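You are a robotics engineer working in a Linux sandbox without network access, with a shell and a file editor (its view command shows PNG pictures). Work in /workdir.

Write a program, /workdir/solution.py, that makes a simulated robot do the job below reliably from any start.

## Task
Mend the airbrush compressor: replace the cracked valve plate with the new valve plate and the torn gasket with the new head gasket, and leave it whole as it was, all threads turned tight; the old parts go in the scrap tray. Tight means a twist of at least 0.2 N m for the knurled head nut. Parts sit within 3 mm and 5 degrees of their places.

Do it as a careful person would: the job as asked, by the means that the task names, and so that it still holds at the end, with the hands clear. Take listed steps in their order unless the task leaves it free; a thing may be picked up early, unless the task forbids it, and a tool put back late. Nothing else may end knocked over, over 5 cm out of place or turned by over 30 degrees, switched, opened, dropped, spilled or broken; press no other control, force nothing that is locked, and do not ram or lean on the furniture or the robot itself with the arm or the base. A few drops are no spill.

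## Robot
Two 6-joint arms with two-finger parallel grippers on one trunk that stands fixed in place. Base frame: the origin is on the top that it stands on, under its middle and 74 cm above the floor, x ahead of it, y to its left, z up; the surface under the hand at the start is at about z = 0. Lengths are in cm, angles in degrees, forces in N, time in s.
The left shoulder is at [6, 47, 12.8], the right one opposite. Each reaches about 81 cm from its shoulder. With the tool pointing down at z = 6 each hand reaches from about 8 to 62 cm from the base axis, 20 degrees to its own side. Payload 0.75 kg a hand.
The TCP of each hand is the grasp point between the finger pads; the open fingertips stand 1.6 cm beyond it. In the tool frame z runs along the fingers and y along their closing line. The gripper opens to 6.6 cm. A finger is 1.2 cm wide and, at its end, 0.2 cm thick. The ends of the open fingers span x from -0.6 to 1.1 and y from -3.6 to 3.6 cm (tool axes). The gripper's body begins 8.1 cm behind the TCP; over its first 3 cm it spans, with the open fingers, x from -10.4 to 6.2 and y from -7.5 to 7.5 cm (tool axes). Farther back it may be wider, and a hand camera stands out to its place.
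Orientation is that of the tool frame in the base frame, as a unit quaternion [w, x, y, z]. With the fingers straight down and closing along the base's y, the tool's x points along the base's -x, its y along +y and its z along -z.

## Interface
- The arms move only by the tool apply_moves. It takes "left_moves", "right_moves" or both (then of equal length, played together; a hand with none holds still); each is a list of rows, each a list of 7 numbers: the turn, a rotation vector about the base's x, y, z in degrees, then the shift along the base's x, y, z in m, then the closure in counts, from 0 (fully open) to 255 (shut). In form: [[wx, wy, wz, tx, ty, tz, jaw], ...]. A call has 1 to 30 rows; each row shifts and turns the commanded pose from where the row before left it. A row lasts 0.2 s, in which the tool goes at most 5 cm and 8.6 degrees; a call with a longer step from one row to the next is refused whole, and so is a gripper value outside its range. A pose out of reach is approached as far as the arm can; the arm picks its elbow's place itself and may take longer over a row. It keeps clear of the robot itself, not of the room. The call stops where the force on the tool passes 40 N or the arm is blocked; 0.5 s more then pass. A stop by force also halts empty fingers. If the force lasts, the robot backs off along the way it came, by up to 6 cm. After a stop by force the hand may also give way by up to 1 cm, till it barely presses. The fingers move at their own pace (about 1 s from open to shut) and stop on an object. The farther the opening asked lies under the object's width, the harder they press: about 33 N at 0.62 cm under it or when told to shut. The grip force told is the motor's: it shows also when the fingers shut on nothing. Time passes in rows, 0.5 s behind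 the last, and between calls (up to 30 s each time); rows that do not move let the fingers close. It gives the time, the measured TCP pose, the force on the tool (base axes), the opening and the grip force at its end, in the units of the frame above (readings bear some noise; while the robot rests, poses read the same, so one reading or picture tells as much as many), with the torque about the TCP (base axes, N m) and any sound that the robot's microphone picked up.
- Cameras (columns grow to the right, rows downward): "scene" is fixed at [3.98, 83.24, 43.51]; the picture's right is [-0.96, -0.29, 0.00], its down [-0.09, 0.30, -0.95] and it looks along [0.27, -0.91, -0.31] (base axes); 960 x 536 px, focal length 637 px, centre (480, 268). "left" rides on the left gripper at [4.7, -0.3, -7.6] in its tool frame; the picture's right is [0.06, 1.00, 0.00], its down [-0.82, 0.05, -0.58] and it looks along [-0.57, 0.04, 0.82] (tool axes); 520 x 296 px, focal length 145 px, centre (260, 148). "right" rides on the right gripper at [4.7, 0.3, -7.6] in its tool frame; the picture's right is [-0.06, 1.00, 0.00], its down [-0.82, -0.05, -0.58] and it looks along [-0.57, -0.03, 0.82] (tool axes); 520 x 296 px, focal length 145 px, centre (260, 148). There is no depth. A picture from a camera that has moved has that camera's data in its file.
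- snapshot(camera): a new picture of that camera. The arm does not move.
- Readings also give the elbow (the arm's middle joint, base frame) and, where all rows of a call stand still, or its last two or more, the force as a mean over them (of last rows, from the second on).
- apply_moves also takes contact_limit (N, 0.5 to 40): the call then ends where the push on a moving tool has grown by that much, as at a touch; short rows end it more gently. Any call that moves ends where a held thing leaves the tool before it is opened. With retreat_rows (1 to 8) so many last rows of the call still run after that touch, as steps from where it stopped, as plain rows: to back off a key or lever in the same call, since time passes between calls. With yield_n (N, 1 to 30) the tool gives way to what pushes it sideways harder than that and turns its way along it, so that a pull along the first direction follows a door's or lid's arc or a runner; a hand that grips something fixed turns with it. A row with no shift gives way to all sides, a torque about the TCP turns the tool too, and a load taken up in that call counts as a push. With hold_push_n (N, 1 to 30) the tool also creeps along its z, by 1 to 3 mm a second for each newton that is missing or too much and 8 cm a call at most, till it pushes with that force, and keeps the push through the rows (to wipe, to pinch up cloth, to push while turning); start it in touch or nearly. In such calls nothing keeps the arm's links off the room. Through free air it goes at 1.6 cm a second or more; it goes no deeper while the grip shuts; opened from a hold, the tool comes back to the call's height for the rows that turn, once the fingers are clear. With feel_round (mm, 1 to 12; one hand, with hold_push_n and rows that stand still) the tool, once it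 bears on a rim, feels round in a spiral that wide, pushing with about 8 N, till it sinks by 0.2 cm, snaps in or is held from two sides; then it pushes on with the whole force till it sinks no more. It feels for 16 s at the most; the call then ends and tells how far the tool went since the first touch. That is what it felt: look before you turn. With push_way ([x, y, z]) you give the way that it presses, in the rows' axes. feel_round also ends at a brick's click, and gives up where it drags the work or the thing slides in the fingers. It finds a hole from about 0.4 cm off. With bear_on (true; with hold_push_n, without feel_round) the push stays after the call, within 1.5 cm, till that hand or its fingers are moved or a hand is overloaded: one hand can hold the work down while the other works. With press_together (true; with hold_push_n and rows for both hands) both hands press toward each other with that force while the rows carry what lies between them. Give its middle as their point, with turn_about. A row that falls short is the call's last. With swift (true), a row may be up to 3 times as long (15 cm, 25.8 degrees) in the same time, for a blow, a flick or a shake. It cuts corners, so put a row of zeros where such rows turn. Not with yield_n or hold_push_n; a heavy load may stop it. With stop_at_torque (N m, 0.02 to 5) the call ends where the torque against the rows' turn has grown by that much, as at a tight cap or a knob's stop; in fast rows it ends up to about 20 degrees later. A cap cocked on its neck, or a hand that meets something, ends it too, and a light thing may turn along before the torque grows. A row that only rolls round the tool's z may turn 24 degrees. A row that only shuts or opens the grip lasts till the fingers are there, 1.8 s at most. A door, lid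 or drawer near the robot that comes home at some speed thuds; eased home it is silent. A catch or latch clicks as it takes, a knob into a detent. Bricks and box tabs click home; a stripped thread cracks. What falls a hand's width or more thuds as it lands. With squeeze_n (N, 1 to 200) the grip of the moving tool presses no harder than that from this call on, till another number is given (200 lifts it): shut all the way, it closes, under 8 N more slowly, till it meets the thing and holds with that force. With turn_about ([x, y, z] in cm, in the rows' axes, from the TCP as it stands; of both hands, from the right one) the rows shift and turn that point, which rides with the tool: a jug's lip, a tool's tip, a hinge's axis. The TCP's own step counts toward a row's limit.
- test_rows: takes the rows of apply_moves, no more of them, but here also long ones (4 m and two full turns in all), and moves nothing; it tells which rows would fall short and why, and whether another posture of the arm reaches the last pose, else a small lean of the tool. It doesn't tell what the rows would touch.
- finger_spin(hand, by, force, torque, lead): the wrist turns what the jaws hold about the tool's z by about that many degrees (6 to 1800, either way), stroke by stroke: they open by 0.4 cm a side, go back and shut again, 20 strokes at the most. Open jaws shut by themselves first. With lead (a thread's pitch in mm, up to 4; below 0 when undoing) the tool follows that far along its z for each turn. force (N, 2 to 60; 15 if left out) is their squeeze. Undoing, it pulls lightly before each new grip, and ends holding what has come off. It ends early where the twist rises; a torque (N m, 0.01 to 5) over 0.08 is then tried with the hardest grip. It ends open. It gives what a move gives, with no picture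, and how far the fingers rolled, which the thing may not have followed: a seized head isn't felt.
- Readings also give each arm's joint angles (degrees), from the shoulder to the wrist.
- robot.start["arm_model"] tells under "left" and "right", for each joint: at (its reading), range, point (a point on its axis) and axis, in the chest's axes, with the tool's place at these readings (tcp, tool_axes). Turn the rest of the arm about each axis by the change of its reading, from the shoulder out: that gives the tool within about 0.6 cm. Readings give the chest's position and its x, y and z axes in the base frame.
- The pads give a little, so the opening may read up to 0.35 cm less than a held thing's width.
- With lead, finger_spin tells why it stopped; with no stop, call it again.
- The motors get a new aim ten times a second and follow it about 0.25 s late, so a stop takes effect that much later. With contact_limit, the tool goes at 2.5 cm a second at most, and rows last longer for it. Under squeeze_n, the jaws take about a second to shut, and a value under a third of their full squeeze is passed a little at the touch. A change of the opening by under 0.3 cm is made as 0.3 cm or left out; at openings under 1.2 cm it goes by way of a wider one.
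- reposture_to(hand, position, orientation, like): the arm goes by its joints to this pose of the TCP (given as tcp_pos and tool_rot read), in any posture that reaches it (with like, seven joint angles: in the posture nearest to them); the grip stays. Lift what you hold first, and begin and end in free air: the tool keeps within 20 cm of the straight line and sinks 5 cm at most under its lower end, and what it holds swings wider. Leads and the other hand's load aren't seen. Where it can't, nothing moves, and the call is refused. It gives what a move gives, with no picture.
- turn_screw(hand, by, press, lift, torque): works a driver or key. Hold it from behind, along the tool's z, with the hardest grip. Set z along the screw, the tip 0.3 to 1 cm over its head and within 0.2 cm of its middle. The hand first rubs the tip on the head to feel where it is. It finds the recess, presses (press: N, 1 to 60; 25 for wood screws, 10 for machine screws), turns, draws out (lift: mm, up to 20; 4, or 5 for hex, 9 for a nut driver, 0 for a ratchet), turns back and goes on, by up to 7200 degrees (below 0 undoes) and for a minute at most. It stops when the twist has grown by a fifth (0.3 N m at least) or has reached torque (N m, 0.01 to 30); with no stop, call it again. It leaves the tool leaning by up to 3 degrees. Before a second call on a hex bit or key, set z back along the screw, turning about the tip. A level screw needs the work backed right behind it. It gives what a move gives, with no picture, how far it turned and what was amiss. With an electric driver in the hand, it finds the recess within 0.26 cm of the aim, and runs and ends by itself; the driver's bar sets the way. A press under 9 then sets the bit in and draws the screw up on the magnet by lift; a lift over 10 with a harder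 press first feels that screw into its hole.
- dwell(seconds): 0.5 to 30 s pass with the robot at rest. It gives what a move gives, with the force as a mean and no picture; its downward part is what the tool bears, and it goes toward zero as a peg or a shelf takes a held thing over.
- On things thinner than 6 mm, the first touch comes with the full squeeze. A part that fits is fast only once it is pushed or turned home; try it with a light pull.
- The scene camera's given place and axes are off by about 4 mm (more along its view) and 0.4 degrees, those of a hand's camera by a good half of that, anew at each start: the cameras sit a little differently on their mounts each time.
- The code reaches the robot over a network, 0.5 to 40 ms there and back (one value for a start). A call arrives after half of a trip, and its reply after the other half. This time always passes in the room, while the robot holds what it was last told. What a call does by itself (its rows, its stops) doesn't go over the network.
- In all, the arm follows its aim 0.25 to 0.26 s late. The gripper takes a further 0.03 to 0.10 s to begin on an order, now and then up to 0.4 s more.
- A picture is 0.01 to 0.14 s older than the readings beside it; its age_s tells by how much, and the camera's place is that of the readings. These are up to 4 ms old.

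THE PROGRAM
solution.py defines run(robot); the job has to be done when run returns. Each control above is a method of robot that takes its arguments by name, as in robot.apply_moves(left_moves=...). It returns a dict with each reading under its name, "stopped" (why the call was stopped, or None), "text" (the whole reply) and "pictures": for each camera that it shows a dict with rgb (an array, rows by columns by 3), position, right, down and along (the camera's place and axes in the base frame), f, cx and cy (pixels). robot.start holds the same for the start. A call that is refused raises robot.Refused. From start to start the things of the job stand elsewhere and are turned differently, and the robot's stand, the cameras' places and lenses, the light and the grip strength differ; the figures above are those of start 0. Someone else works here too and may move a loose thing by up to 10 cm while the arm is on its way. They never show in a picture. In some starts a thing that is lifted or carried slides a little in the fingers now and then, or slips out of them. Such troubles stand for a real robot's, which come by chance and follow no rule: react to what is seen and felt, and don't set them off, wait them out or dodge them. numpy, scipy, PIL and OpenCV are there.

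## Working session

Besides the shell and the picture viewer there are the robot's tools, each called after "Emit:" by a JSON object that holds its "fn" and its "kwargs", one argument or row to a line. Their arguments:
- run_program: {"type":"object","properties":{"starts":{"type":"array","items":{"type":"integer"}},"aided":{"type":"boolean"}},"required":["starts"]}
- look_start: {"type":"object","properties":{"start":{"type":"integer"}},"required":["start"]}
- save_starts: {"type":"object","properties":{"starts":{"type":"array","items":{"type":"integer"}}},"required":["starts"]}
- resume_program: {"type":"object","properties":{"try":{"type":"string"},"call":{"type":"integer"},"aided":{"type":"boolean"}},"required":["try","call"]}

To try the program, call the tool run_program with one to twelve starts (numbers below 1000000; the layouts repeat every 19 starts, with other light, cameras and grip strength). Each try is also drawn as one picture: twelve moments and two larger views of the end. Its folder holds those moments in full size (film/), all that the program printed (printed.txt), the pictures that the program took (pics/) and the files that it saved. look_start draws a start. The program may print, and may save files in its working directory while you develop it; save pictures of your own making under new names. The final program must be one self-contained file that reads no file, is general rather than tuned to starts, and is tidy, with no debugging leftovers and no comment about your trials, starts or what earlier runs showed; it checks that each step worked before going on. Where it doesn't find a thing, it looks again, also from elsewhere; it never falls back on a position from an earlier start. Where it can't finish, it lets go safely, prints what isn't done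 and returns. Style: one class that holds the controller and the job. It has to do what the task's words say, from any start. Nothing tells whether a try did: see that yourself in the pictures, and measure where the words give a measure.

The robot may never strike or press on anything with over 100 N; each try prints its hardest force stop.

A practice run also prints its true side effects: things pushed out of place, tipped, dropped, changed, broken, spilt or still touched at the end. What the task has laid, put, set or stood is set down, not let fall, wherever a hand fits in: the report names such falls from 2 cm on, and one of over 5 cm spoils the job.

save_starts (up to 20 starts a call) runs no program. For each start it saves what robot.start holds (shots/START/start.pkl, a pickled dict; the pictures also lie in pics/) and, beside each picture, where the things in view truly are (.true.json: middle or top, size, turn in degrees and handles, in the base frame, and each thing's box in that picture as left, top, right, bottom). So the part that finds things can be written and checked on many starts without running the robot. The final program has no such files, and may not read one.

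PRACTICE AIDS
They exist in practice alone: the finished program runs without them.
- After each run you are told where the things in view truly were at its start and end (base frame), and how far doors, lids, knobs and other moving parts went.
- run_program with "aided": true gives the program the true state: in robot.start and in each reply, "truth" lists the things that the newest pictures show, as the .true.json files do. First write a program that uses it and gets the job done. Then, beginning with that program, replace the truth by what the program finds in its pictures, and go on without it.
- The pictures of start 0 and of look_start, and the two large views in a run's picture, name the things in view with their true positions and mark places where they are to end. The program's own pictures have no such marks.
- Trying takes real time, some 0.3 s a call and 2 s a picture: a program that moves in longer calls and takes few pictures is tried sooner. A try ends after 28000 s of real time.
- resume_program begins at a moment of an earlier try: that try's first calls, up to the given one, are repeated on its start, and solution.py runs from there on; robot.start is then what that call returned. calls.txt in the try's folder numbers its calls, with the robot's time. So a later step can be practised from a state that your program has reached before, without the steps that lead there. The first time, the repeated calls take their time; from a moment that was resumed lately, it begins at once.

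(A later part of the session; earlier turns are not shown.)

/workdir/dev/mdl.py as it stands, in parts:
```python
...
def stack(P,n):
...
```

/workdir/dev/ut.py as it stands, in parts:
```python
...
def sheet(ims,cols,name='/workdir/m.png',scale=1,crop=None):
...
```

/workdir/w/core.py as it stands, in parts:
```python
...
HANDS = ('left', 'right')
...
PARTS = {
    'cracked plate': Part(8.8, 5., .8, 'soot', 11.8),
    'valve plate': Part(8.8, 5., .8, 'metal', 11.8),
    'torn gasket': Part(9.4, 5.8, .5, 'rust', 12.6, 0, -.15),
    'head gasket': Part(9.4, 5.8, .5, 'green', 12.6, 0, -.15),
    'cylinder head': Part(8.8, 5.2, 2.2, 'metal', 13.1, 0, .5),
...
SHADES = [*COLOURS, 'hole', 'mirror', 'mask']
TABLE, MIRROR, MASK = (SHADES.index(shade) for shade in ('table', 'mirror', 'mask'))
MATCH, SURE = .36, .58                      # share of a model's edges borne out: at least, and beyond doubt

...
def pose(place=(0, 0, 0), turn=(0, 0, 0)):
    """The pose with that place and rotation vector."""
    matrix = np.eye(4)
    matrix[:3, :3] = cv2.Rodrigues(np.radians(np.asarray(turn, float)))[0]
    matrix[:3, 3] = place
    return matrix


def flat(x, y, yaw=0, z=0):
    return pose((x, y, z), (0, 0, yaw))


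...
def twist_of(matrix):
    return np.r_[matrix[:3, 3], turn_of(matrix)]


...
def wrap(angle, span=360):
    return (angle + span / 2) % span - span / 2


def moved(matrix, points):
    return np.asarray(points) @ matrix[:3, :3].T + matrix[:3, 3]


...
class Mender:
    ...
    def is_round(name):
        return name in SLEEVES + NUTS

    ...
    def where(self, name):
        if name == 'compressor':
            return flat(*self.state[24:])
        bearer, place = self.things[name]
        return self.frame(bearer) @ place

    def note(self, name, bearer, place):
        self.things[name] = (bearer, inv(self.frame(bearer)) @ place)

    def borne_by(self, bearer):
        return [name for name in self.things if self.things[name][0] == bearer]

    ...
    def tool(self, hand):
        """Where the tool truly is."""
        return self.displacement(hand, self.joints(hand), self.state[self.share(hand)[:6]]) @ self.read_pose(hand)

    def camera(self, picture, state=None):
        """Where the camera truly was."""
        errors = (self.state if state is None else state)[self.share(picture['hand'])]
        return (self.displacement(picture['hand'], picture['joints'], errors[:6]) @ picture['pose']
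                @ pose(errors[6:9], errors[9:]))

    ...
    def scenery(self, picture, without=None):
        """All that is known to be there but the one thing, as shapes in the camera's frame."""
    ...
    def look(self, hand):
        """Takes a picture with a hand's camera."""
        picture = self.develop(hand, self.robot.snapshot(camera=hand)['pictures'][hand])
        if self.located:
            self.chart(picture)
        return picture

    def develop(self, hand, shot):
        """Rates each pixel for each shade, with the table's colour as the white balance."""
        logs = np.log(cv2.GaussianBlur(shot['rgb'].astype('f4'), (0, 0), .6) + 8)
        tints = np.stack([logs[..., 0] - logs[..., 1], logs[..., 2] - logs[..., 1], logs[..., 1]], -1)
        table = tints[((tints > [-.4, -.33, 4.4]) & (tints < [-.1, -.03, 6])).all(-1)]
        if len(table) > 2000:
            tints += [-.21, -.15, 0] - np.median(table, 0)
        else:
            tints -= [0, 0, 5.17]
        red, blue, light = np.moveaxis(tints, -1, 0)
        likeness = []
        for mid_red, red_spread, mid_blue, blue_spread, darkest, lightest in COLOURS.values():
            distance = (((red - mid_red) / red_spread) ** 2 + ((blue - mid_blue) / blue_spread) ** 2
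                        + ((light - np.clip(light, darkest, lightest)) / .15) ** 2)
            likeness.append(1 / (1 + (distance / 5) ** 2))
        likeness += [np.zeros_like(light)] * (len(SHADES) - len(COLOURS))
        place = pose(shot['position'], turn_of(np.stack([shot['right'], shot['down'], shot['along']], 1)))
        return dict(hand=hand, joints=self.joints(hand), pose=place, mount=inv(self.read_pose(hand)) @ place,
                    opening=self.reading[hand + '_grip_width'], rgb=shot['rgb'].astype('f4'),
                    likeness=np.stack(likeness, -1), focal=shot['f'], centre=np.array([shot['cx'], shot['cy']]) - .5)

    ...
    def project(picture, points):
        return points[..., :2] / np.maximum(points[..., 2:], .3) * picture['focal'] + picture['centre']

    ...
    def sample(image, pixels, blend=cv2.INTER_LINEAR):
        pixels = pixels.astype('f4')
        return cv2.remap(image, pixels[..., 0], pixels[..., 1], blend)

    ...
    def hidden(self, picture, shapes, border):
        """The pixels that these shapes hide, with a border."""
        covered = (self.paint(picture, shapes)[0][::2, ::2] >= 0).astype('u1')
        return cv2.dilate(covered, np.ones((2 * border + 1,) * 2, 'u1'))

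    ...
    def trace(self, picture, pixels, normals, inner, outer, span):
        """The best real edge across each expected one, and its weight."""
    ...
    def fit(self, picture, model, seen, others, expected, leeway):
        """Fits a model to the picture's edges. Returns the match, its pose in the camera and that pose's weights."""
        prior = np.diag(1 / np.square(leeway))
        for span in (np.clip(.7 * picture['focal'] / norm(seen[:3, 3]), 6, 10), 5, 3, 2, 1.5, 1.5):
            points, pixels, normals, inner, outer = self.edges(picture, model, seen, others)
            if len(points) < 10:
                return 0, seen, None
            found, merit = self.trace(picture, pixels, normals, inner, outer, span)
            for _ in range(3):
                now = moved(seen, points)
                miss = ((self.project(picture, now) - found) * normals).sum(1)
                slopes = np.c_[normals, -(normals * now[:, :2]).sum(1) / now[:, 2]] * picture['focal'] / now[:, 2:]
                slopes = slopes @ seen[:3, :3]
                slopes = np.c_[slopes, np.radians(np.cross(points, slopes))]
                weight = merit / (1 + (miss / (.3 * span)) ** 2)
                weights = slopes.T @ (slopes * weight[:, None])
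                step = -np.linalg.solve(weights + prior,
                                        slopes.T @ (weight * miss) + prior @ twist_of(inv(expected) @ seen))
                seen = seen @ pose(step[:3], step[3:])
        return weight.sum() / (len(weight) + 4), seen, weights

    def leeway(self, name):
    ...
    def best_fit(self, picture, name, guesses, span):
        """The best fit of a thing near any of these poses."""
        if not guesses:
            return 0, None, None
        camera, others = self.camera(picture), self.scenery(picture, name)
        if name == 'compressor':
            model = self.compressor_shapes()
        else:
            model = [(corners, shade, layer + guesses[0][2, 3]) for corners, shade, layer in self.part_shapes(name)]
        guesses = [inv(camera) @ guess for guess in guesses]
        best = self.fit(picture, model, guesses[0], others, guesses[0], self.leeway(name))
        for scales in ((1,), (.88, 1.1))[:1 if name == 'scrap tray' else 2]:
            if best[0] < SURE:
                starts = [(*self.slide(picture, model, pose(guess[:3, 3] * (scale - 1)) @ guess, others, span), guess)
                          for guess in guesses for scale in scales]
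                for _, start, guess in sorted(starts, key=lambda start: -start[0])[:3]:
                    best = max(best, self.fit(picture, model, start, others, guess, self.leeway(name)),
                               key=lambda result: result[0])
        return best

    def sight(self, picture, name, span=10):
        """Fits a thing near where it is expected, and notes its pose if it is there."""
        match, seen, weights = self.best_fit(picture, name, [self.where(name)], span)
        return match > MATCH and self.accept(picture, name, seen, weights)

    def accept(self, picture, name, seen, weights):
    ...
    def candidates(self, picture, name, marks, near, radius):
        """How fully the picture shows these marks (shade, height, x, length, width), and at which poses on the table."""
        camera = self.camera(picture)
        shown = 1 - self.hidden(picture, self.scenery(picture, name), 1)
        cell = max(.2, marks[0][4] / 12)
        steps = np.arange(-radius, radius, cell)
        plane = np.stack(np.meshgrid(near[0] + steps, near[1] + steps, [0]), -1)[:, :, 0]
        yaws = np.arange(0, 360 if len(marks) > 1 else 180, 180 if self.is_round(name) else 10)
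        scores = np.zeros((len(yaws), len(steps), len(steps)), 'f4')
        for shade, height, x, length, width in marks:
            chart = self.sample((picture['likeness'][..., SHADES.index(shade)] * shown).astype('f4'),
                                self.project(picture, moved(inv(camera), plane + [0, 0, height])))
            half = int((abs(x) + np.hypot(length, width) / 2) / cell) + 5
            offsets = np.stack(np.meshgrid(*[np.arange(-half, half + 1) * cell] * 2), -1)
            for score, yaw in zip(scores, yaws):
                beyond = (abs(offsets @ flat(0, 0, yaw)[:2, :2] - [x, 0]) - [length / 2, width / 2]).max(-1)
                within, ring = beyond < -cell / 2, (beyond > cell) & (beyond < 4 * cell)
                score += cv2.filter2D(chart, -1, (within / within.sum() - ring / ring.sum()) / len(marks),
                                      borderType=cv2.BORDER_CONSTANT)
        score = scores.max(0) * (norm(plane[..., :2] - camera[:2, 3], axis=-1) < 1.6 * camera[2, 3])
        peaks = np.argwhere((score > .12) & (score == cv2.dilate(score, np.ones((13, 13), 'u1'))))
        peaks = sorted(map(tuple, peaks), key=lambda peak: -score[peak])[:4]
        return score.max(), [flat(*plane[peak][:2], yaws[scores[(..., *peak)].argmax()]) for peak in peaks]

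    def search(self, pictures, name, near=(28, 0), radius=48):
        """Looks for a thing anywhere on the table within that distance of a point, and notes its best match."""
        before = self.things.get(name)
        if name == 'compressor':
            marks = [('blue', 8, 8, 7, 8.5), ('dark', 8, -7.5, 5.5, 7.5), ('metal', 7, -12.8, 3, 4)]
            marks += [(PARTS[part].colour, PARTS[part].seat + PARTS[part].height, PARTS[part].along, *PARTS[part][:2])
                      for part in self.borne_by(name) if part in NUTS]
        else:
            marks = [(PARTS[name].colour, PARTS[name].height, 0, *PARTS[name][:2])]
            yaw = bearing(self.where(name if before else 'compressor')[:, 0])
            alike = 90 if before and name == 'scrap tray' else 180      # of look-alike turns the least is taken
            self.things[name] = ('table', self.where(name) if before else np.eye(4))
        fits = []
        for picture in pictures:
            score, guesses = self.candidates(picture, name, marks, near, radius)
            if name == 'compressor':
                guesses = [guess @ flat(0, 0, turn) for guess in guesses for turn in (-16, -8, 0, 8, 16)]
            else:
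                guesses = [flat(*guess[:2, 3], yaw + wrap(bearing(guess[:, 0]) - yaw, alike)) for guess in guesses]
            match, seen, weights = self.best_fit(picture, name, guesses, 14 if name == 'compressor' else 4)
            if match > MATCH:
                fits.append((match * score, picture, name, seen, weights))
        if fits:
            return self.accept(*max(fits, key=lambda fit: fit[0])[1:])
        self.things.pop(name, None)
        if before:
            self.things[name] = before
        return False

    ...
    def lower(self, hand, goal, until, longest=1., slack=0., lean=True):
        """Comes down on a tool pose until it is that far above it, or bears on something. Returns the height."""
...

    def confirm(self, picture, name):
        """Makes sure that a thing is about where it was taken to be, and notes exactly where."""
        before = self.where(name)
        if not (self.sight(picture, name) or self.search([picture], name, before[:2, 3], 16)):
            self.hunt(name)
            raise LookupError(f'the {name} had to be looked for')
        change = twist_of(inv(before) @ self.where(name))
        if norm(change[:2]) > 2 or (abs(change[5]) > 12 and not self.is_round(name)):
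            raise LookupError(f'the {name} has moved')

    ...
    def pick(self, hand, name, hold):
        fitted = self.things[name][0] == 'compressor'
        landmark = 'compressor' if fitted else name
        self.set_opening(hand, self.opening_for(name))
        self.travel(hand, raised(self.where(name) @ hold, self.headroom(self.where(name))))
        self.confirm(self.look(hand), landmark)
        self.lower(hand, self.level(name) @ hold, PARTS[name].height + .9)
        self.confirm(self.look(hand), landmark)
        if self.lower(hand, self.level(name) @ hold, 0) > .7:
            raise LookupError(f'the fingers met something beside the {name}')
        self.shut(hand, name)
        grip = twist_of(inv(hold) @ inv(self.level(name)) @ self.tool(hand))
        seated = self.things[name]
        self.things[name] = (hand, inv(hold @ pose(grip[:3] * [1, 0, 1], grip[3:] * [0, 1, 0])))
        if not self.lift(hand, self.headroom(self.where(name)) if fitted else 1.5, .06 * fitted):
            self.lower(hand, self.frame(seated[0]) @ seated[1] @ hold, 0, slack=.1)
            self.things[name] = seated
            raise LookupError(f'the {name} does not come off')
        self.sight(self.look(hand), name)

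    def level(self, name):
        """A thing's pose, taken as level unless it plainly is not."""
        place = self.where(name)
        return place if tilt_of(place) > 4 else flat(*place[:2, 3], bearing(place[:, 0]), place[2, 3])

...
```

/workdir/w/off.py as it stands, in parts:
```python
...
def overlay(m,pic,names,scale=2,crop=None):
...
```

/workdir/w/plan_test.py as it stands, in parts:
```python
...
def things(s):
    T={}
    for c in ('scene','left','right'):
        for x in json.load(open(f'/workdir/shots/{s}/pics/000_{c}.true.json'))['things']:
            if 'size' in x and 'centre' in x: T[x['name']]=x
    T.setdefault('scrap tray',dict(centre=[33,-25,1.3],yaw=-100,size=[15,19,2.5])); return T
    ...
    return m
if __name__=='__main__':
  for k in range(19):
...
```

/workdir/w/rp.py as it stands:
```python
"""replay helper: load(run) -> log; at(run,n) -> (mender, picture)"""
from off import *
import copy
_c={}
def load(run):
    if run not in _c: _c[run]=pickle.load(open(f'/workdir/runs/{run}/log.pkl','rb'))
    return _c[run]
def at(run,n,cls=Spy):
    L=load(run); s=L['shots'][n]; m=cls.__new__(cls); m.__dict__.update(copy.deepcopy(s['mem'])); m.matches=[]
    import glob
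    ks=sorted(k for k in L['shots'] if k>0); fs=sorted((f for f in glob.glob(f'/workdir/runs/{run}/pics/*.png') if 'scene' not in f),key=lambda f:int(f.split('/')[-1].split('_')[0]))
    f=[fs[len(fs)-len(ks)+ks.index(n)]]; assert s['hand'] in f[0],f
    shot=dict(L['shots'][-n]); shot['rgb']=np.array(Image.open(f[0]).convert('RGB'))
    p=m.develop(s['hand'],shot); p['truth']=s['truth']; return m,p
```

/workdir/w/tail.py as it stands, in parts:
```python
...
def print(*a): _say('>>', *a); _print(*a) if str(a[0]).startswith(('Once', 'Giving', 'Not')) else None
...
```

View /workdir/m.png

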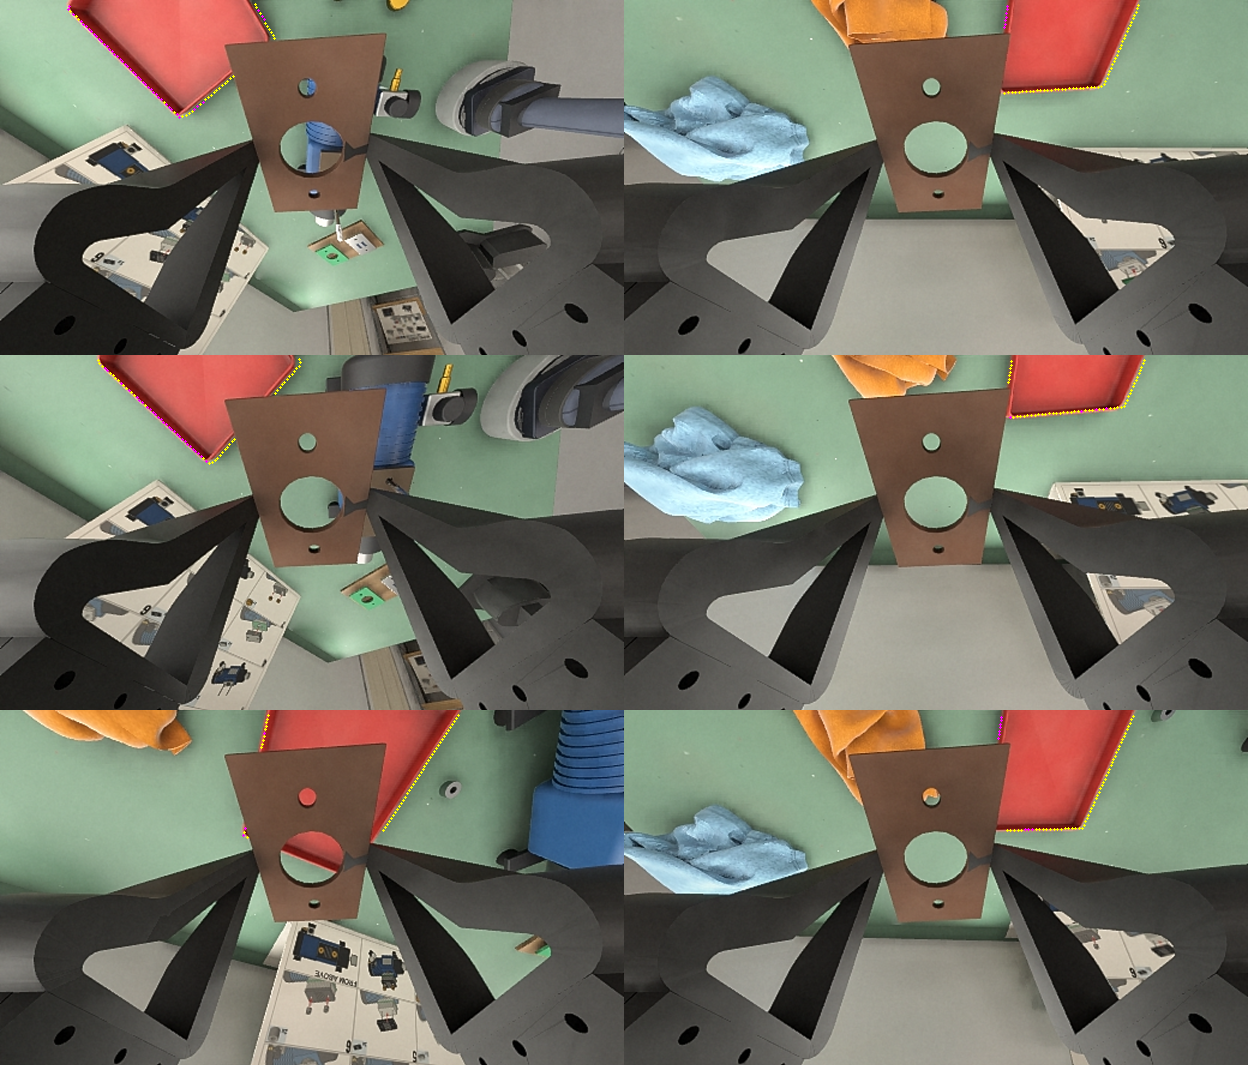

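```bash
cd /workdir/w; grep -h "search.*tray" ../runs/020_start{9,14,15,7}/trace.txt | cut -c1-150; grep -B8 -A3 "in the way" ../runs/020_start14/trace.txt | cut -c1-190; grep -B8 -A3 "had to be" ../runs/020_start0/trace.txt | cut -c1-190;  grep -B4 -A1 "cracked plate has" ../runs/020_start9/trace.txt | cut -c1-190; awk '/STEP 11/,0' ../runs/020_start7/trace.txt | cut -c1-170 | head -30
```

```text
  search 14 scrap tray True 0.69 6 [ 34.69 -24.41   0.     0.     0.    11.22] ERR [-0.14 -0.06 -0.05] true [33.8, -24.6, 1.3] yaw -79.0 tilt 0
  search 455 scrap tray True 0.62 3 [ 34.82 -24.68   0.     0.     0.    11.48] ERR [ 0.04 -0.33 -0.05] true [33.8, -24.6, 1.3] yaw -79.0 tilt 0
  search 475 scrap tray True 0.61 1 [ 34.53 -24.38   0.     0.     0.    11.23] ERR [-0.24 -0.02 -0.05] true [33.8, -24.6, 1.3] yaw -79.0 tilt 0
  search 573 scrap tray True 0.69 3 [ 34.85 -24.66   0.     0.     0.    11.5 ] ERR [ 0.07 -0.32 -0.05] true [33.8, -24.6, 1.3] yaw -79.0 tilt 0
  search 591 scrap tray True 0.68 1 [ 34.51 -24.36   0.     0.     0.    11.21] ERR [-0.27 -0.01 -0.05] true [33.8, -24.6, 1.3] yaw -79.0 tilt 0
  search 14 scrap tray True 0.65 9 [  33.96  -34.05    0.     -0.     -0.   -170.93] ERR [-0.49 -0.44 -0.05] true [34.3, -33.9, 1.3] yaw -82.0 tilt 0
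  search 415 scrap tray True 0.74 3 [  34.04  -34.2     0.     -0.     -0.   -170.95] ERR [-0.17 -0.41 -0.05] true [34.3, -33.9, 1.3] yaw -82.0 tilt 0
  search 432 scrap tray True 0.52 2 [  33.55  -33.95    0.     -0.     -0.   -171.1 ] ERR [-0.25 -0.06 -0.05] true [33.9, -34.0, 1.3] yaw -82.0 tilt 0
  search 472 scrap tray True 0.76 3 [  33.69  -34.23    0.     -0.     -0.   -171.08] ERR [-0.1  -0.33 -0.05] true [33.9, -34.0, 1.3] yaw -82.0 tilt 0
  search 492 scrap tray True 0.54 2 [  33.31  -34.05    0.     -0.     -0.   -171.27] ERR [-0.27 -0.14 -0.05] true [33.7, -34.0, 1.3] yaw -82.0 tilt 0
  search 14 scrap tray True 0.69 10 [ 31.23 -25.     0.     0.     0.   -20.47] ERR [-0.62 -0.15 -0.05] true [31.8, -24.3, 1.3] yaw -110.0 tilt 0
  search 456 scrap tray True 0.66 3 [ 31.83 -24.85   0.     0.     0.   -20.16] ERR [ 0.09 -0.12 -0.05] true [31.8, -24.3, 1.3] yaw -110.0 tilt 0
  search 475 scrap tray True 0.63 1 [ 31.13 -24.87   0.     0.     0.   -20.3 ] ERR [-0.5  -0.14 -0.05] true [31.7, -24.3, 1.3] yaw -110.0 tilt 0
  search 566 scrap tray True 0.71 3 [ 31.82 -24.86   0.     0.     0.   -20.13] ERR [ 0.19 -0.13 -0.05] true [31.7, -24.3, 1.3] yaw -110.0 tilt 0
  search 586 scrap tray True 0.71 1 [ 30.91 -24.83   0.     0.     0.   -20.31] ERR [-0.52 -0.2  -0.05] true [31.5, -24.2, 1.3] yaw -110.0 tilt 0
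  search 14 scrap tray True 0.58 9 [  30.64  -17.41    0.     -0.     -0.   -174.73] ERR [-0.25  0.1  -0.05] true [31.4, -17.5, 1.3] yaw -85.0 tilt 0
  search 441 scrap tray True 0.6 3 [  31.03  -17.64    0.     -0.     -0.   -175.06] ERR [ 0.11 -0.08 -0.05] true [31.4, -17.5, 1.3] yaw -85.0 tilt 0
  search 461 scrap tray True 0.62 1 [  30.64  -17.61    0.     -0.     -0.   -175.3 ] ERR [-0.27 -0.05 -0.05] true [31.4, -17.5, 1.3] yaw -85.0 tilt 0
  search 548 scrap tray True 0.62 3 [  31.16  -17.67    0.     -0.     -0.   -175.07] ERR [ 0.2  -0.08 -0.05] true [31.4, -17.5, 1.3] yaw -85.0 tilt 0
  search 569 scrap tray True 0.65 1 [  30.66  -17.63    0.     -0.     -0.   -175.23] ERR [-0.31 -0.03 -0.05] true [31.4, -17.5, 1.3] yaw -85.0 tilt 0
  lift 350 calls 12 True [-0.04 -0.01  7.82] F [-5.5, -8.4, -6.4]
  sight 351 cylinder head right True 0.67 1 chg [ 0.01 -0.05  0.05 -0.24 -0.06  0.1 ] ERR [-0.07 -0.01  0.06] true [30.9, -3.3, 22.0] yaw -89.0 tilt 1
REPLY 352 None ["right hand out of reach, approached as far as the arm can: row 16 (row 16: the arm would meet the robot's body; short by 0.8 cm and 0.0 degrees)"]
  travel 352 right [ 18.24 -37.17   5.59   8.59   8.77  97.93] miss [-0.07  0.01  0.79] [-0.08 -0.55 -0.2 ]
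  sight 353 cylinder head right True 0.48 4 chg [-0.09 -0.01 -0.08  0.06  0.33  0.17] ERR [-0.3   0.04  0.01] true [18.2, -36.9, 5.3] yaw -44.0 tilt 1
REPLY 354 None ["right hand out of reach, approached as far as the arm can: row 1 (row 1: the arm would meet the robot's body; short by 1.0 cm and 0.0 degrees)"]
REPLY 355 None ["right hand out of reach, approached as far as the arm can: row 1 (row 1: the arm would meet the robot's body; short by 1.0 cm and 0.0 degrees)"]
  lower 356 calls 3 until -1.00 got 4.20 miss [-0.55 -0.14] [-0.21  0.58  0.44] F [-0.1, 1.0, -5.0]
>> Once more: something is in the way of the cylinder head.
STEP 6 take the cylinder head off call 356 time 463.5
 route cylinder head park right park lean 12 to [12.  -8.5  0. ] -43 cpu 0.0
  travel 358 right [12.31 -8.72  5.67  8.28  8.6  56.32] miss [-0.14 -0.02  0.07] [0.12 0.02 0.24]
  sight 1256 first nut table False 0.0 4 chg [ 0.  0.  0.  0. -0.  0.] 
  search 1256 first nut False 0.31 7  
  travel 1257 left [21.43 18.82 16.    0.    0.    0.  ] miss [-0.26  0.21 -0.41] [ 0.75  0.18 -0.88]
  search 1258 first nut False 0.17 7  
  travel 1259 left [21.43 18.82 16.    0.    0.   90.  ] miss [-0.17  0.18 -0.35] [ 0.51  0.25 -0.66]
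  search 1260 first nut False 0.24 7  
  travel 1261 left [ 21.43  18.82  16.     0.     0.   -90.  ] miss [-0.1   0.21 -0.29] [0.66 0.09 0.64]
  search 1262 first nut True 0.53 7 [ 27.79  16.52  -0.01   0.    -0.   180.  ] ERR [-0.03  0.16 -0.06] true [27.5, 16.5, 0.7] yaw -80.0 tilt 0
>> Once more: the first nut had to be looked for.
STEP 15 screw the first nut tight call 1262 time 1785.3
 route first nut fit left fit lean 4 to [30.35  5.5  18.1 ] -60 cpu 19.5
  travel 1263 left [27.75 16.58  7.29 -3.25 -2.33  0.  ] miss [ 0.05 -0.26  0.66] [-0.63 -0.55 -0.52]
  sight 537 cracked plate table True 0.72 1 chg [ 0.14  0.25  0.13 -0.13 -0.5  -0.07] ERR [0.07 0.31 0.15] true [14.4, -2.5, 0.4] yaw -1.0 tilt 0
  lower 544 calls 7 until 1.70 got 1.68 miss [-0.02 -0.06] [ 0.18 -0.02  0.09] F [0.4, -1.5, 1.5]
  sight 545 cracked plate table False 0.05 4 chg [ 0.  0. -0. -0. -0. -0.] 
  search 545 cracked plate True 0.65 1 [10.86 -6.09  0.12  0.34 -0.19 -0.1 ] ERR [-0.01  0.44  0.12] true [10.2, -6.4, 0.4] yaw -1.0 tilt 0
>> Once more: the cracked plate has moved.
STEP 8 scrap the cracked plate call 545 time 678.4
STEP 11 fit the cylinder head call 691 time 799.6
 route cylinder head fit left fit lean 0 to [30.06  6.82 13.1 ] -133 cpu 0.0
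  travel 692 left [ 14.98  30.61   7.6   -0.44   0.41 -70.83] miss [ 0.02 -0.03 -0.06] [ 0.05 -0.06  0.11]
  sight 693 cylinder head table True 0.84 1 chg [ 0.03  0.1   0.09 -0.1   0.24 -0.23] ERR [ 0.12 -0.11  0.05] true [15.7, 30.8, 1.1] yaw -132.0 tilt 0
  lower 699 calls 6 until 3.10 got 3.06 miss [-0.02  0.04] [-0.23 -0.02 -0.06] F [0.5, 0.3, 2.2]
  sight 700 cylinder head table True 0.46 4 chg [-1.32 -0.68 -0.02  0.02  0.68  0.46] ERR [-1.   -1.29  0.02] true [17.2, 33.4, 1.1] yaw -132.0 tilt 0
  lower 706 calls 6 until 0.00 got -0.01 miss [0.01 0.  ] [ 0.04 -0.11  0.18] F [2.8, 0.6, 3.1]
  shut 707 cylinder head 5.15 32.7
  lift 710 calls 3 True [-0.01  0.07  1.63] F [0.2, -0.7, -5.7]
  sight 711 cylinder head left True 0.42 4 chg [ 0.12  0.02 -0.05 -0.03  0.57 -0.81] ERR [-1.04 -1.37  0.01] true [17.1, 33.5, 2.7] yaw -132.0 tilt 0
  travel 712 left [ 30.09   6.89  22.93  -0.36   0.29 -72.77] miss [0.09 0.42 0.08] [ 0.04  0.05 -0.  ]
  sight 713 cylinder head left False 0.36 4 chg [ 0.  0.  0.  0.  0. -0.] 
  sight 713 compressor  False 0.03 4 chg [0. 0. 0. 0. 0. 0.] 
  search 713 compressor False 0.07 7  
  travel 714 left [29.03  8.54 26.    0.    0.    0.  ] miss [ 0.24  0.07 -0.61] [0.92 0.59 0.02]
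  search 715 compressor False 0.13 7  
  travel 716 left [29.03  8.54 26.    0.    0.   90.  ] miss [ 0.22  0.02 -0.55] [ 0.84  0.47 -0.24]
  search 717 compressor False 0.14 7  
  travel 718 left [ 29.03   8.54  26.     0.     0.   -90.  ] miss [ 0.23  0.01 -0.64] [0.77 0.32 0.49]
  search 719 compressor False 0.07 7  
  travel 720 left [22.  26.  31.   0.  18.  52.7] miss [ 0.21 -0.14 -0.12] [ 0.05 -0.2  -0.56]
  search 721 compressor False 0.06 7  
  travel 722 left [25.   20.   31.    0.    0.   54.87] miss [-0.17  0.48 -0.  ] [ 0.34  0.27 -0.11]
  search 723 compressor False 0.07 7  
  travel 724 left [38.   20.   31.    0.    0.   40.16] miss [-0.48  0.04  0.11] [0.26 0.29 0.17]
  search 725 compressor False 0.11 7  
  travel 726 left [30.   44.18 28.    0.    0.    0.  ] miss [ 0.09 -0.22 -0.05] [0.23 0.33 0.12]
  travel 728 right [25.65 -3.03 26.    0.    0.    0.  ] miss [-0.08 -0.3   0.51] [ 0.12 -0.27  0.21]
  search 729 compressor True 0.61 1 [  30.07    6.82    0.     -0.     -0.   -132.56] off [ 0.47 -0.4   0.44]
>> Once more: the compressor had to be looked for.
```

```bash
cd /workdir/w; python3 - <<'EOF'
from rp import *
ims=[]
for run,n,names in (('020_start7',700,['cylinder head']),('020_start7',713,['cylinder head','compressor']),('020_start7',721,['compressor']),('020_start0',1256,['first nut']),('020_start0',1258,['first nut']),('020_start0',1260,['first nut'])):
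    m,p=at(run,n); ims.append(overlay(m,p,names,1.2))
    rgb=p['rgb']; logs=np.log(cv2.GaussianBlur(rgb,(0,0),.6)+8); t=np.stack([logs[...,0]-logs[...,1],logs[...,2]-logs[...,1],logs[...,1]],-1)
    tb=t[((t>[-.4,-.33,4.4])&(t<[-.1,-.03,6])).all(-1)]; print(n,len(tb),np.median(tb,0))
sheet(ims,2)
EOF
```

```text
700 51040 [-0.23 -0.14  5.14]
713 46004 [-0.24 -0.14  5.12]
721 41087 [-0.24 -0.14  5.12]
1256 66075 [-0.19 -0.17  5.07]
1258 55086 [-0.18 -0.16  5.13]
1260 45338 [-0.18 -0.16  5.09]
```

View /workdir/m.png

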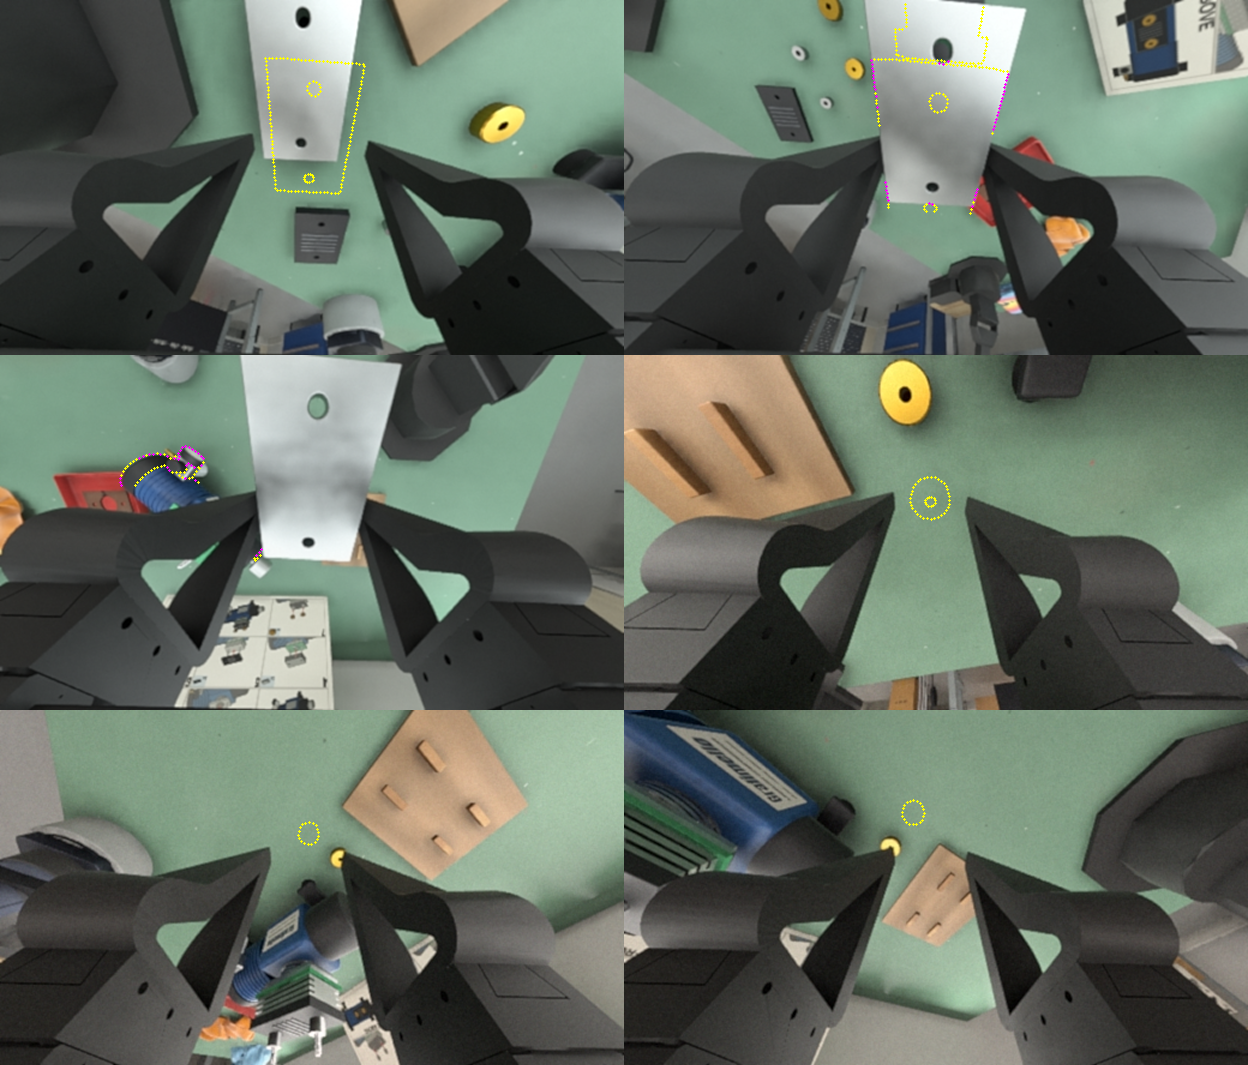

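```bash
cd /workdir/w; python3 - <<'EOF'
from rp import *
m,p=at('020_start0',1256)
print(twist_of(m.where('first nut')))
marks=[('brass',1.3,0,2.6,2.6)]
sc,g=m.candidates(p,'first nut',marks,m.where('first nut')[:2,3],16); print(sc,[twist_of(x) for x in g])
r=m.best_fit(p,'first nut',g[:1],4); print(r[0],twist_of(m.camera(p)@r[1]),m.matches)
m.things['first nut']=('table',m.camera(p)@r[1])
print(p['rgb'][30,234],p['likeness'][30,234].round(2))
im=overlay(m,p,['first nut'],6,(190,0,280,70))
lk=cv2.resize((p['likeness'][0:70,190:280,SHADES.index('brass')]*255).astype('u1'),None,fx=6,fy=6)
sheet([im,np.dstack([lk]*3)],2)
EOF
```

```text
[ 22.39  17.06   0.04  -0.     0.   158.57]
0.72567403 [array([27.84, 16.45,  0.  ,  0.  ,  0.  ,  0.  ]), array([28.7, 31.4,  0. ,  0. ,  0. ,  0. ]), array([26.32, 22.51,  0.  ,  0.  ,  0.  ,  0.  ]), array([27.19, 25.76,  0.  ,  0.  ,  0.  ,  0.  ])]
0.30728039038843585 [27.94 16.45  0.07 -0.   -0.   -0.  ] [np.float64(0.26), np.float64(0.31), np.float64(0.26), np.float64(0.26)]
[34. 25. 13.] [0.   0.01 0.   0.   0.33 0.01 0.08 0.   0.09 0.05 0.04 0.   0.   0.  ]
```

View /workdir/m.png

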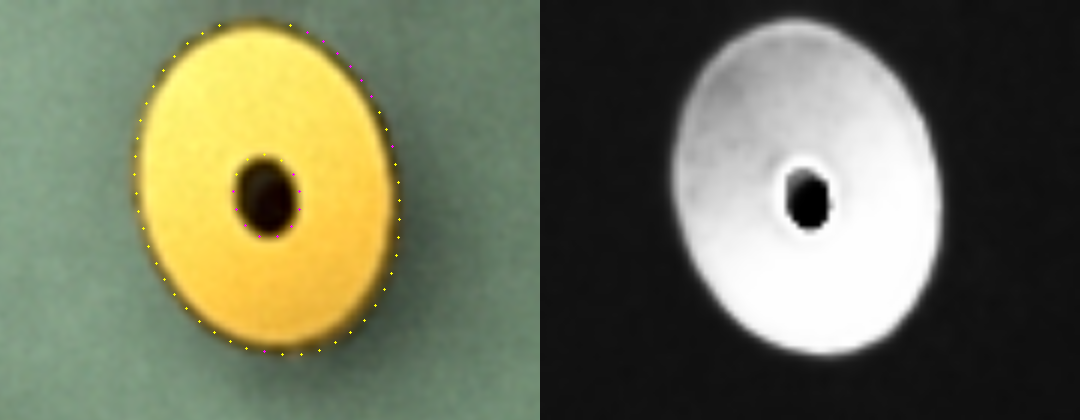

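```bash
cd /workdir/w; cat > bench.py <<'EOF'
"""moved-thing benchmark on logged pictures"""
from rp import *
import re,glob,collections
from multiprocessing import Pool
def cases(runs):
    out=[]
    for run in runs:
        for l in open(f'/workdir/runs/{run}/trace.txt'):
            r=re.match(r'  sight (\d+) (\w+ \w+) (table|left|right|compressor) True ([\d.]+) \d+ chg .* ERR \[(.*?)\]',l)
            if r and np.abs(np.array(r[5].split(),float)).max()<.7: out.append((run,int(r[1]),r[2],r[3]))
    return out
class B(Spy):
    def hunt(s,name): raise KeyError
def one(c):
    run,n,name,bearer=c; rng=np.random.default_rng(n); m,p=at(run,n,B); m.lost=None
    if m.things[name][0]!=bearer: return None
    ok=m.sight(p,name); ref=m.where(name); mt=max(m.matches)
    if not ok: return c,'unseen',mt,0
    if bearer=='table':
        a=rng.uniform(0,7); d=rng.choice([rng.uniform(1,4),rng.uniform(3,10)]); m.note(name,'table',pose((d*np.cos(a),d*np.sin(a),0))@ref@flat(0,0,rng.normal(0,12)*(not m.is_round(name))))
        try: m.confirm(p,name)
        except KeyError: return c,'none',mt,d
        except LookupError: pass
    else:
        d=rng.uniform(-1,1)*(.5 if m.is_round(name) else 2); T=m.tool(p['hand']); m.note(name,bearer,pose(T[:3,0]*d)@ref@pose(turn=(0,rng.normal(0,3)*(not m.is_round(name)),0)))
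        if not m.sight(p,name): return c,'none',mt,d
    e=twist_of(inv(ref)@m.where(name))
    return c,'good' if norm(e[:2])<(.5 if bearer=='table' else .15) and (m.is_round(name) or abs(wrap(e[5],180))<4) else 'WRONG',mt,d,e,max(m.matches)
if __name__=='__main__':
    C=cases(['020_start%d'%k for k in (0,9,15,14,7,1,4)]); kind=sys.argv[1]; C=[c for c in C if (c[3]=='table' if kind=='table' else c[3] in HANDS)][::int(sys.argv[2])]
    t=time.time(); R=[r for r in Pool(2).map(one,C) if r]; S=collections.defaultdict(list)
    for r in R: S[r[0][2].replace('first ','').replace('second ','')].append(r)
    for k,v in S.items(): print(k,dict(collections.Counter(r[1] for r in v)),'match pct',np.percentile([r[2] for r in v],[0,10,50]))
    for r in [r for r in R if r[1]!='good'][:int(sys.argv[3]) if len(sys.argv)>3 else 0]: print(r[0],r[1],'%.2f d %.1f'%r[2:4],*r[4:])
    print(len(R),time.time()-t)
EOF
export OMP_NUM_THREADS=1; python3 bench.py table 1; python3 bench.py hand 2
```

```text
nut {'good': 31} match pct [0.51 0.54 0.6 ]
sleeve {'good': 30} match pct [0.62 0.77 0.81]
head cover {'good': 14, 'WRONG': 1} match pct [0.75 0.76 0.79]
cylinder head {'good': 14, 'WRONG': 2} match pct [0.68 0.69 0.76]
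torn gasket {'none': 4, 'good': 11} match pct [0.53 0.55 0.66]
cracked plate {'none': 4, 'good': 11} match pct [0.48 0.68 0.74]
valve plate {'good': 12} match pct [0.42 0.59 0.74]
head gasket {'good': 9, 'none': 1} match pct [0.64 0.66 0.72]
144 18.875191688537598
nut {'good': 30} match pct [0.4  0.49 0.61]
sleeve {'good': 31} match pct [0.44 0.49 0.61]
head cover {'good': 17, 'none': 1} match pct [0.65 0.66 0.69]
cylinder head {'good': 13, 'WRONG': 2, 'none': 3} match pct [0.48 0.59 0.69]
torn gasket {'good': 5, 'none': 4} match pct [0.53 0.55 0.59]
cracked plate {'WRONG': 1, 'good': 7} match pct [0.66 0.67 0.73]
valve plate {'good': 11, 'none': 2, 'WRONG': 2} match pct [0.5  0.52 0.62]
head gasket {'good': 7, 'none': 4} match pct [0.51 0.54 0.57]
140 15.241254568099976
```

```bash
cd /workdir/w; python3 - <<'EOF'
s=open('core.py').read()
def rep(a,b,n=1):
    global s
    assert s.count(a)==n,(s.count(a),a)
    s=s.replace(a,b)
rep("""            if best[0] < SURE:
                starts =""","""            if best[0] < SURE - .12 * (name == 'compressor'):
                starts =""")
rep("MATCH, SURE = .36, .58 ","MATCH, SURE = .36, .7  ")
rep('''        """Fits a thing near where it is expected, and notes its pose if it is there."""
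        match, seen, weights = self.best_fit(picture, name, [self.where(name)], span)
        return match > MATCH and self.accept(picture, name, seen, weights)
''','''        """Fits a thing near where it is expected, and notes its pose if it is there. Returns the match, or 0."""
        guesses = [self.where(name)]
        if name in self.borne_by(picture['hand']):      # it may have slid along the fingers
            guesses += [guesses[0] @ flat(share * PARTS[name].length, 0) for share in (-.22, -.11, .11, .22)]
        match, seen, weights = self.best_fit(picture, name, guesses, span)
        return match * (match > MATCH and self.accept(picture, name, seen, weights))
''')
rep("""        return weight.sum() / (len(weight) + 4), seen, weights
""","""        weight = merit / (1 + (miss / max(.45, .04 * picture['focal'] / norm(seen[:3, 3]))) ** 2)
        return weight.sum() / (len(weight) + 4), seen, weights
""")
rep("""            chart = self.sample((picture['likeness'][..., SHADES.index(shade)] * shown).astype('f4'),
                                self.project(picture, moved(inv(camera), plane + [0, 0, height])))
""","""            pixels = self.project(picture, moved(inv(camera), plane + [0, 0, height]))
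            visible = self.sample(shown, pixels)
            chart = self.sample(picture['likeness'][..., SHADES.index(shade)].astype('f4'), pixels) * visible
""")
rep("""                score += cv2.filter2D(chart, -1, (within / within.sum() - ring / ring.sum()) / len(marks),
                                      borderType=cv2.BORDER_CONSTANT)
""","""                for image, kernel in ((1.25 * chart - .25 * visible, within), (-chart, ring)):
                    score += cv2.filter2D(image, -1, kernel / kernel.sum() / len(marks), borderType=cv2.BORDER_CONSTANT)
""")
rep("shown = 1 - self.hidden(picture, self.scenery(picture, name), 1)\n        cell","shown = (1 - self.hidden(picture, self.scenery(picture, name), 1)).astype('f4')\n        cell")
rep("def search(self, pictures, name, near=(28, 0), radius=48):","def search(self, pictures, name, near=(28, 0), radius=48, least=MATCH):")
rep("            if match > MATCH:\n                fits.append","            if match > least:\n                fits.append")
rep('''    def confirm(self, picture, name):
        """Makes sure that a thing is about where it was taken to be, and notes exactly where."""
        before = self.where(name)
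        if not (self.sight(picture, name) or self.search([picture], name, before[:2, 3], 16)):
            self.hunt(name)
            raise LookupError(f'the {name} had to be looked for')
        change = twist_of(inv(before) @ self.where(name))
        if norm(change[:2]) > 2 or''','''    def confirm(self, picture, name, tolerance=2.):
        """Makes sure that a thing is about where it was taken to be, and notes exactly where."""
        before = self.where(name)
        match = self.sight(picture, name)
        if match < (MATCH if name == 'compressor' else SURE):
            if not (self.search([picture], name, before[:2, 3], 16, max(MATCH, match + .08)) or match):
                self.hunt(name)
                raise LookupError(f'the {name} had to be looked for')
        change = twist_of(inv(before) @ self.where(name))
        if norm(change[:2]) > tolerance or''')
rep("""        self.lower(hand, self.level(name) @ hold, PARTS[name].height + .9)
        self.confirm(self.look(hand), landmark)
""","""        self.lower(hand, self.level(name) @ hold, PARTS[name].height + .9)
        self.confirm(self.look(hand), landmark, .7)
""")
open('core.py','w').write(s)
EOF
export OMP_NUM_THREADS=1; python3 bench.py table 1 14; python3 bench.py hand 2 14
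```

```text
nut {'good': 31} match pct [0.51 0.54 0.61]
sleeve {'good': 30} match pct [0.62 0.77 0.81]
head cover {'good': 15} match pct [0.75 0.76 0.8 ]
cylinder head {'good': 16} match pct [0.68 0.69 0.76]
torn gasket {'none': 4, 'good': 11} match pct [0.54 0.55 0.66]
cracked plate {'none': 4, 'good': 11} match pct [0.48 0.69 0.74]
valve plate {'good': 12} match pct [0.42 0.61 0.76]
head gasket {'good': 10} match pct [0.64 0.68 0.73]
('020_start0', 634, 'torn gasket', 'table') none 0.61 d 4.3
('020_start0', 876, 'cracked plate', 'table') none 0.48 d 6.1
('020_start15', 473, 'torn gasket', 'table') none 0.56 d 2.2
('020_start15', 584, 'cracked plate', 'table') none 0.70 d 7.7
('020_start14', 430, 'torn gasket', 'table') none 0.54 d 3.1
('020_start14', 490, 'cracked plate', 'table') none 0.70 d 8.6
('020_start7', 459, 'torn gasket', 'table') none 0.55 d 5.2
('020_start7', 567, 'cracked plate', 'table') none 0.74 d 4.9
144 22.033710956573486
nut {'good': 30} match pct [0.45 0.54 0.66]
sleeve {'good': 31} match pct [0.46 0.53 0.64]
head cover {'good': 18} match pct [0.67 0.68 0.71]
cylinder head {'good': 18} match pct [0.51 0.62 0.73]
torn gasket {'good': 9} match pct [0.56 0.58 0.61]
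cracked plate {'good': 8} match pct [0.7  0.71 0.77]
valve plate {'good': 15} match pct [0.56 0.57 0.67]
head gasket {'good': 11} match pct [0.56 0.59 0.61]
140 32.82444763183594
```

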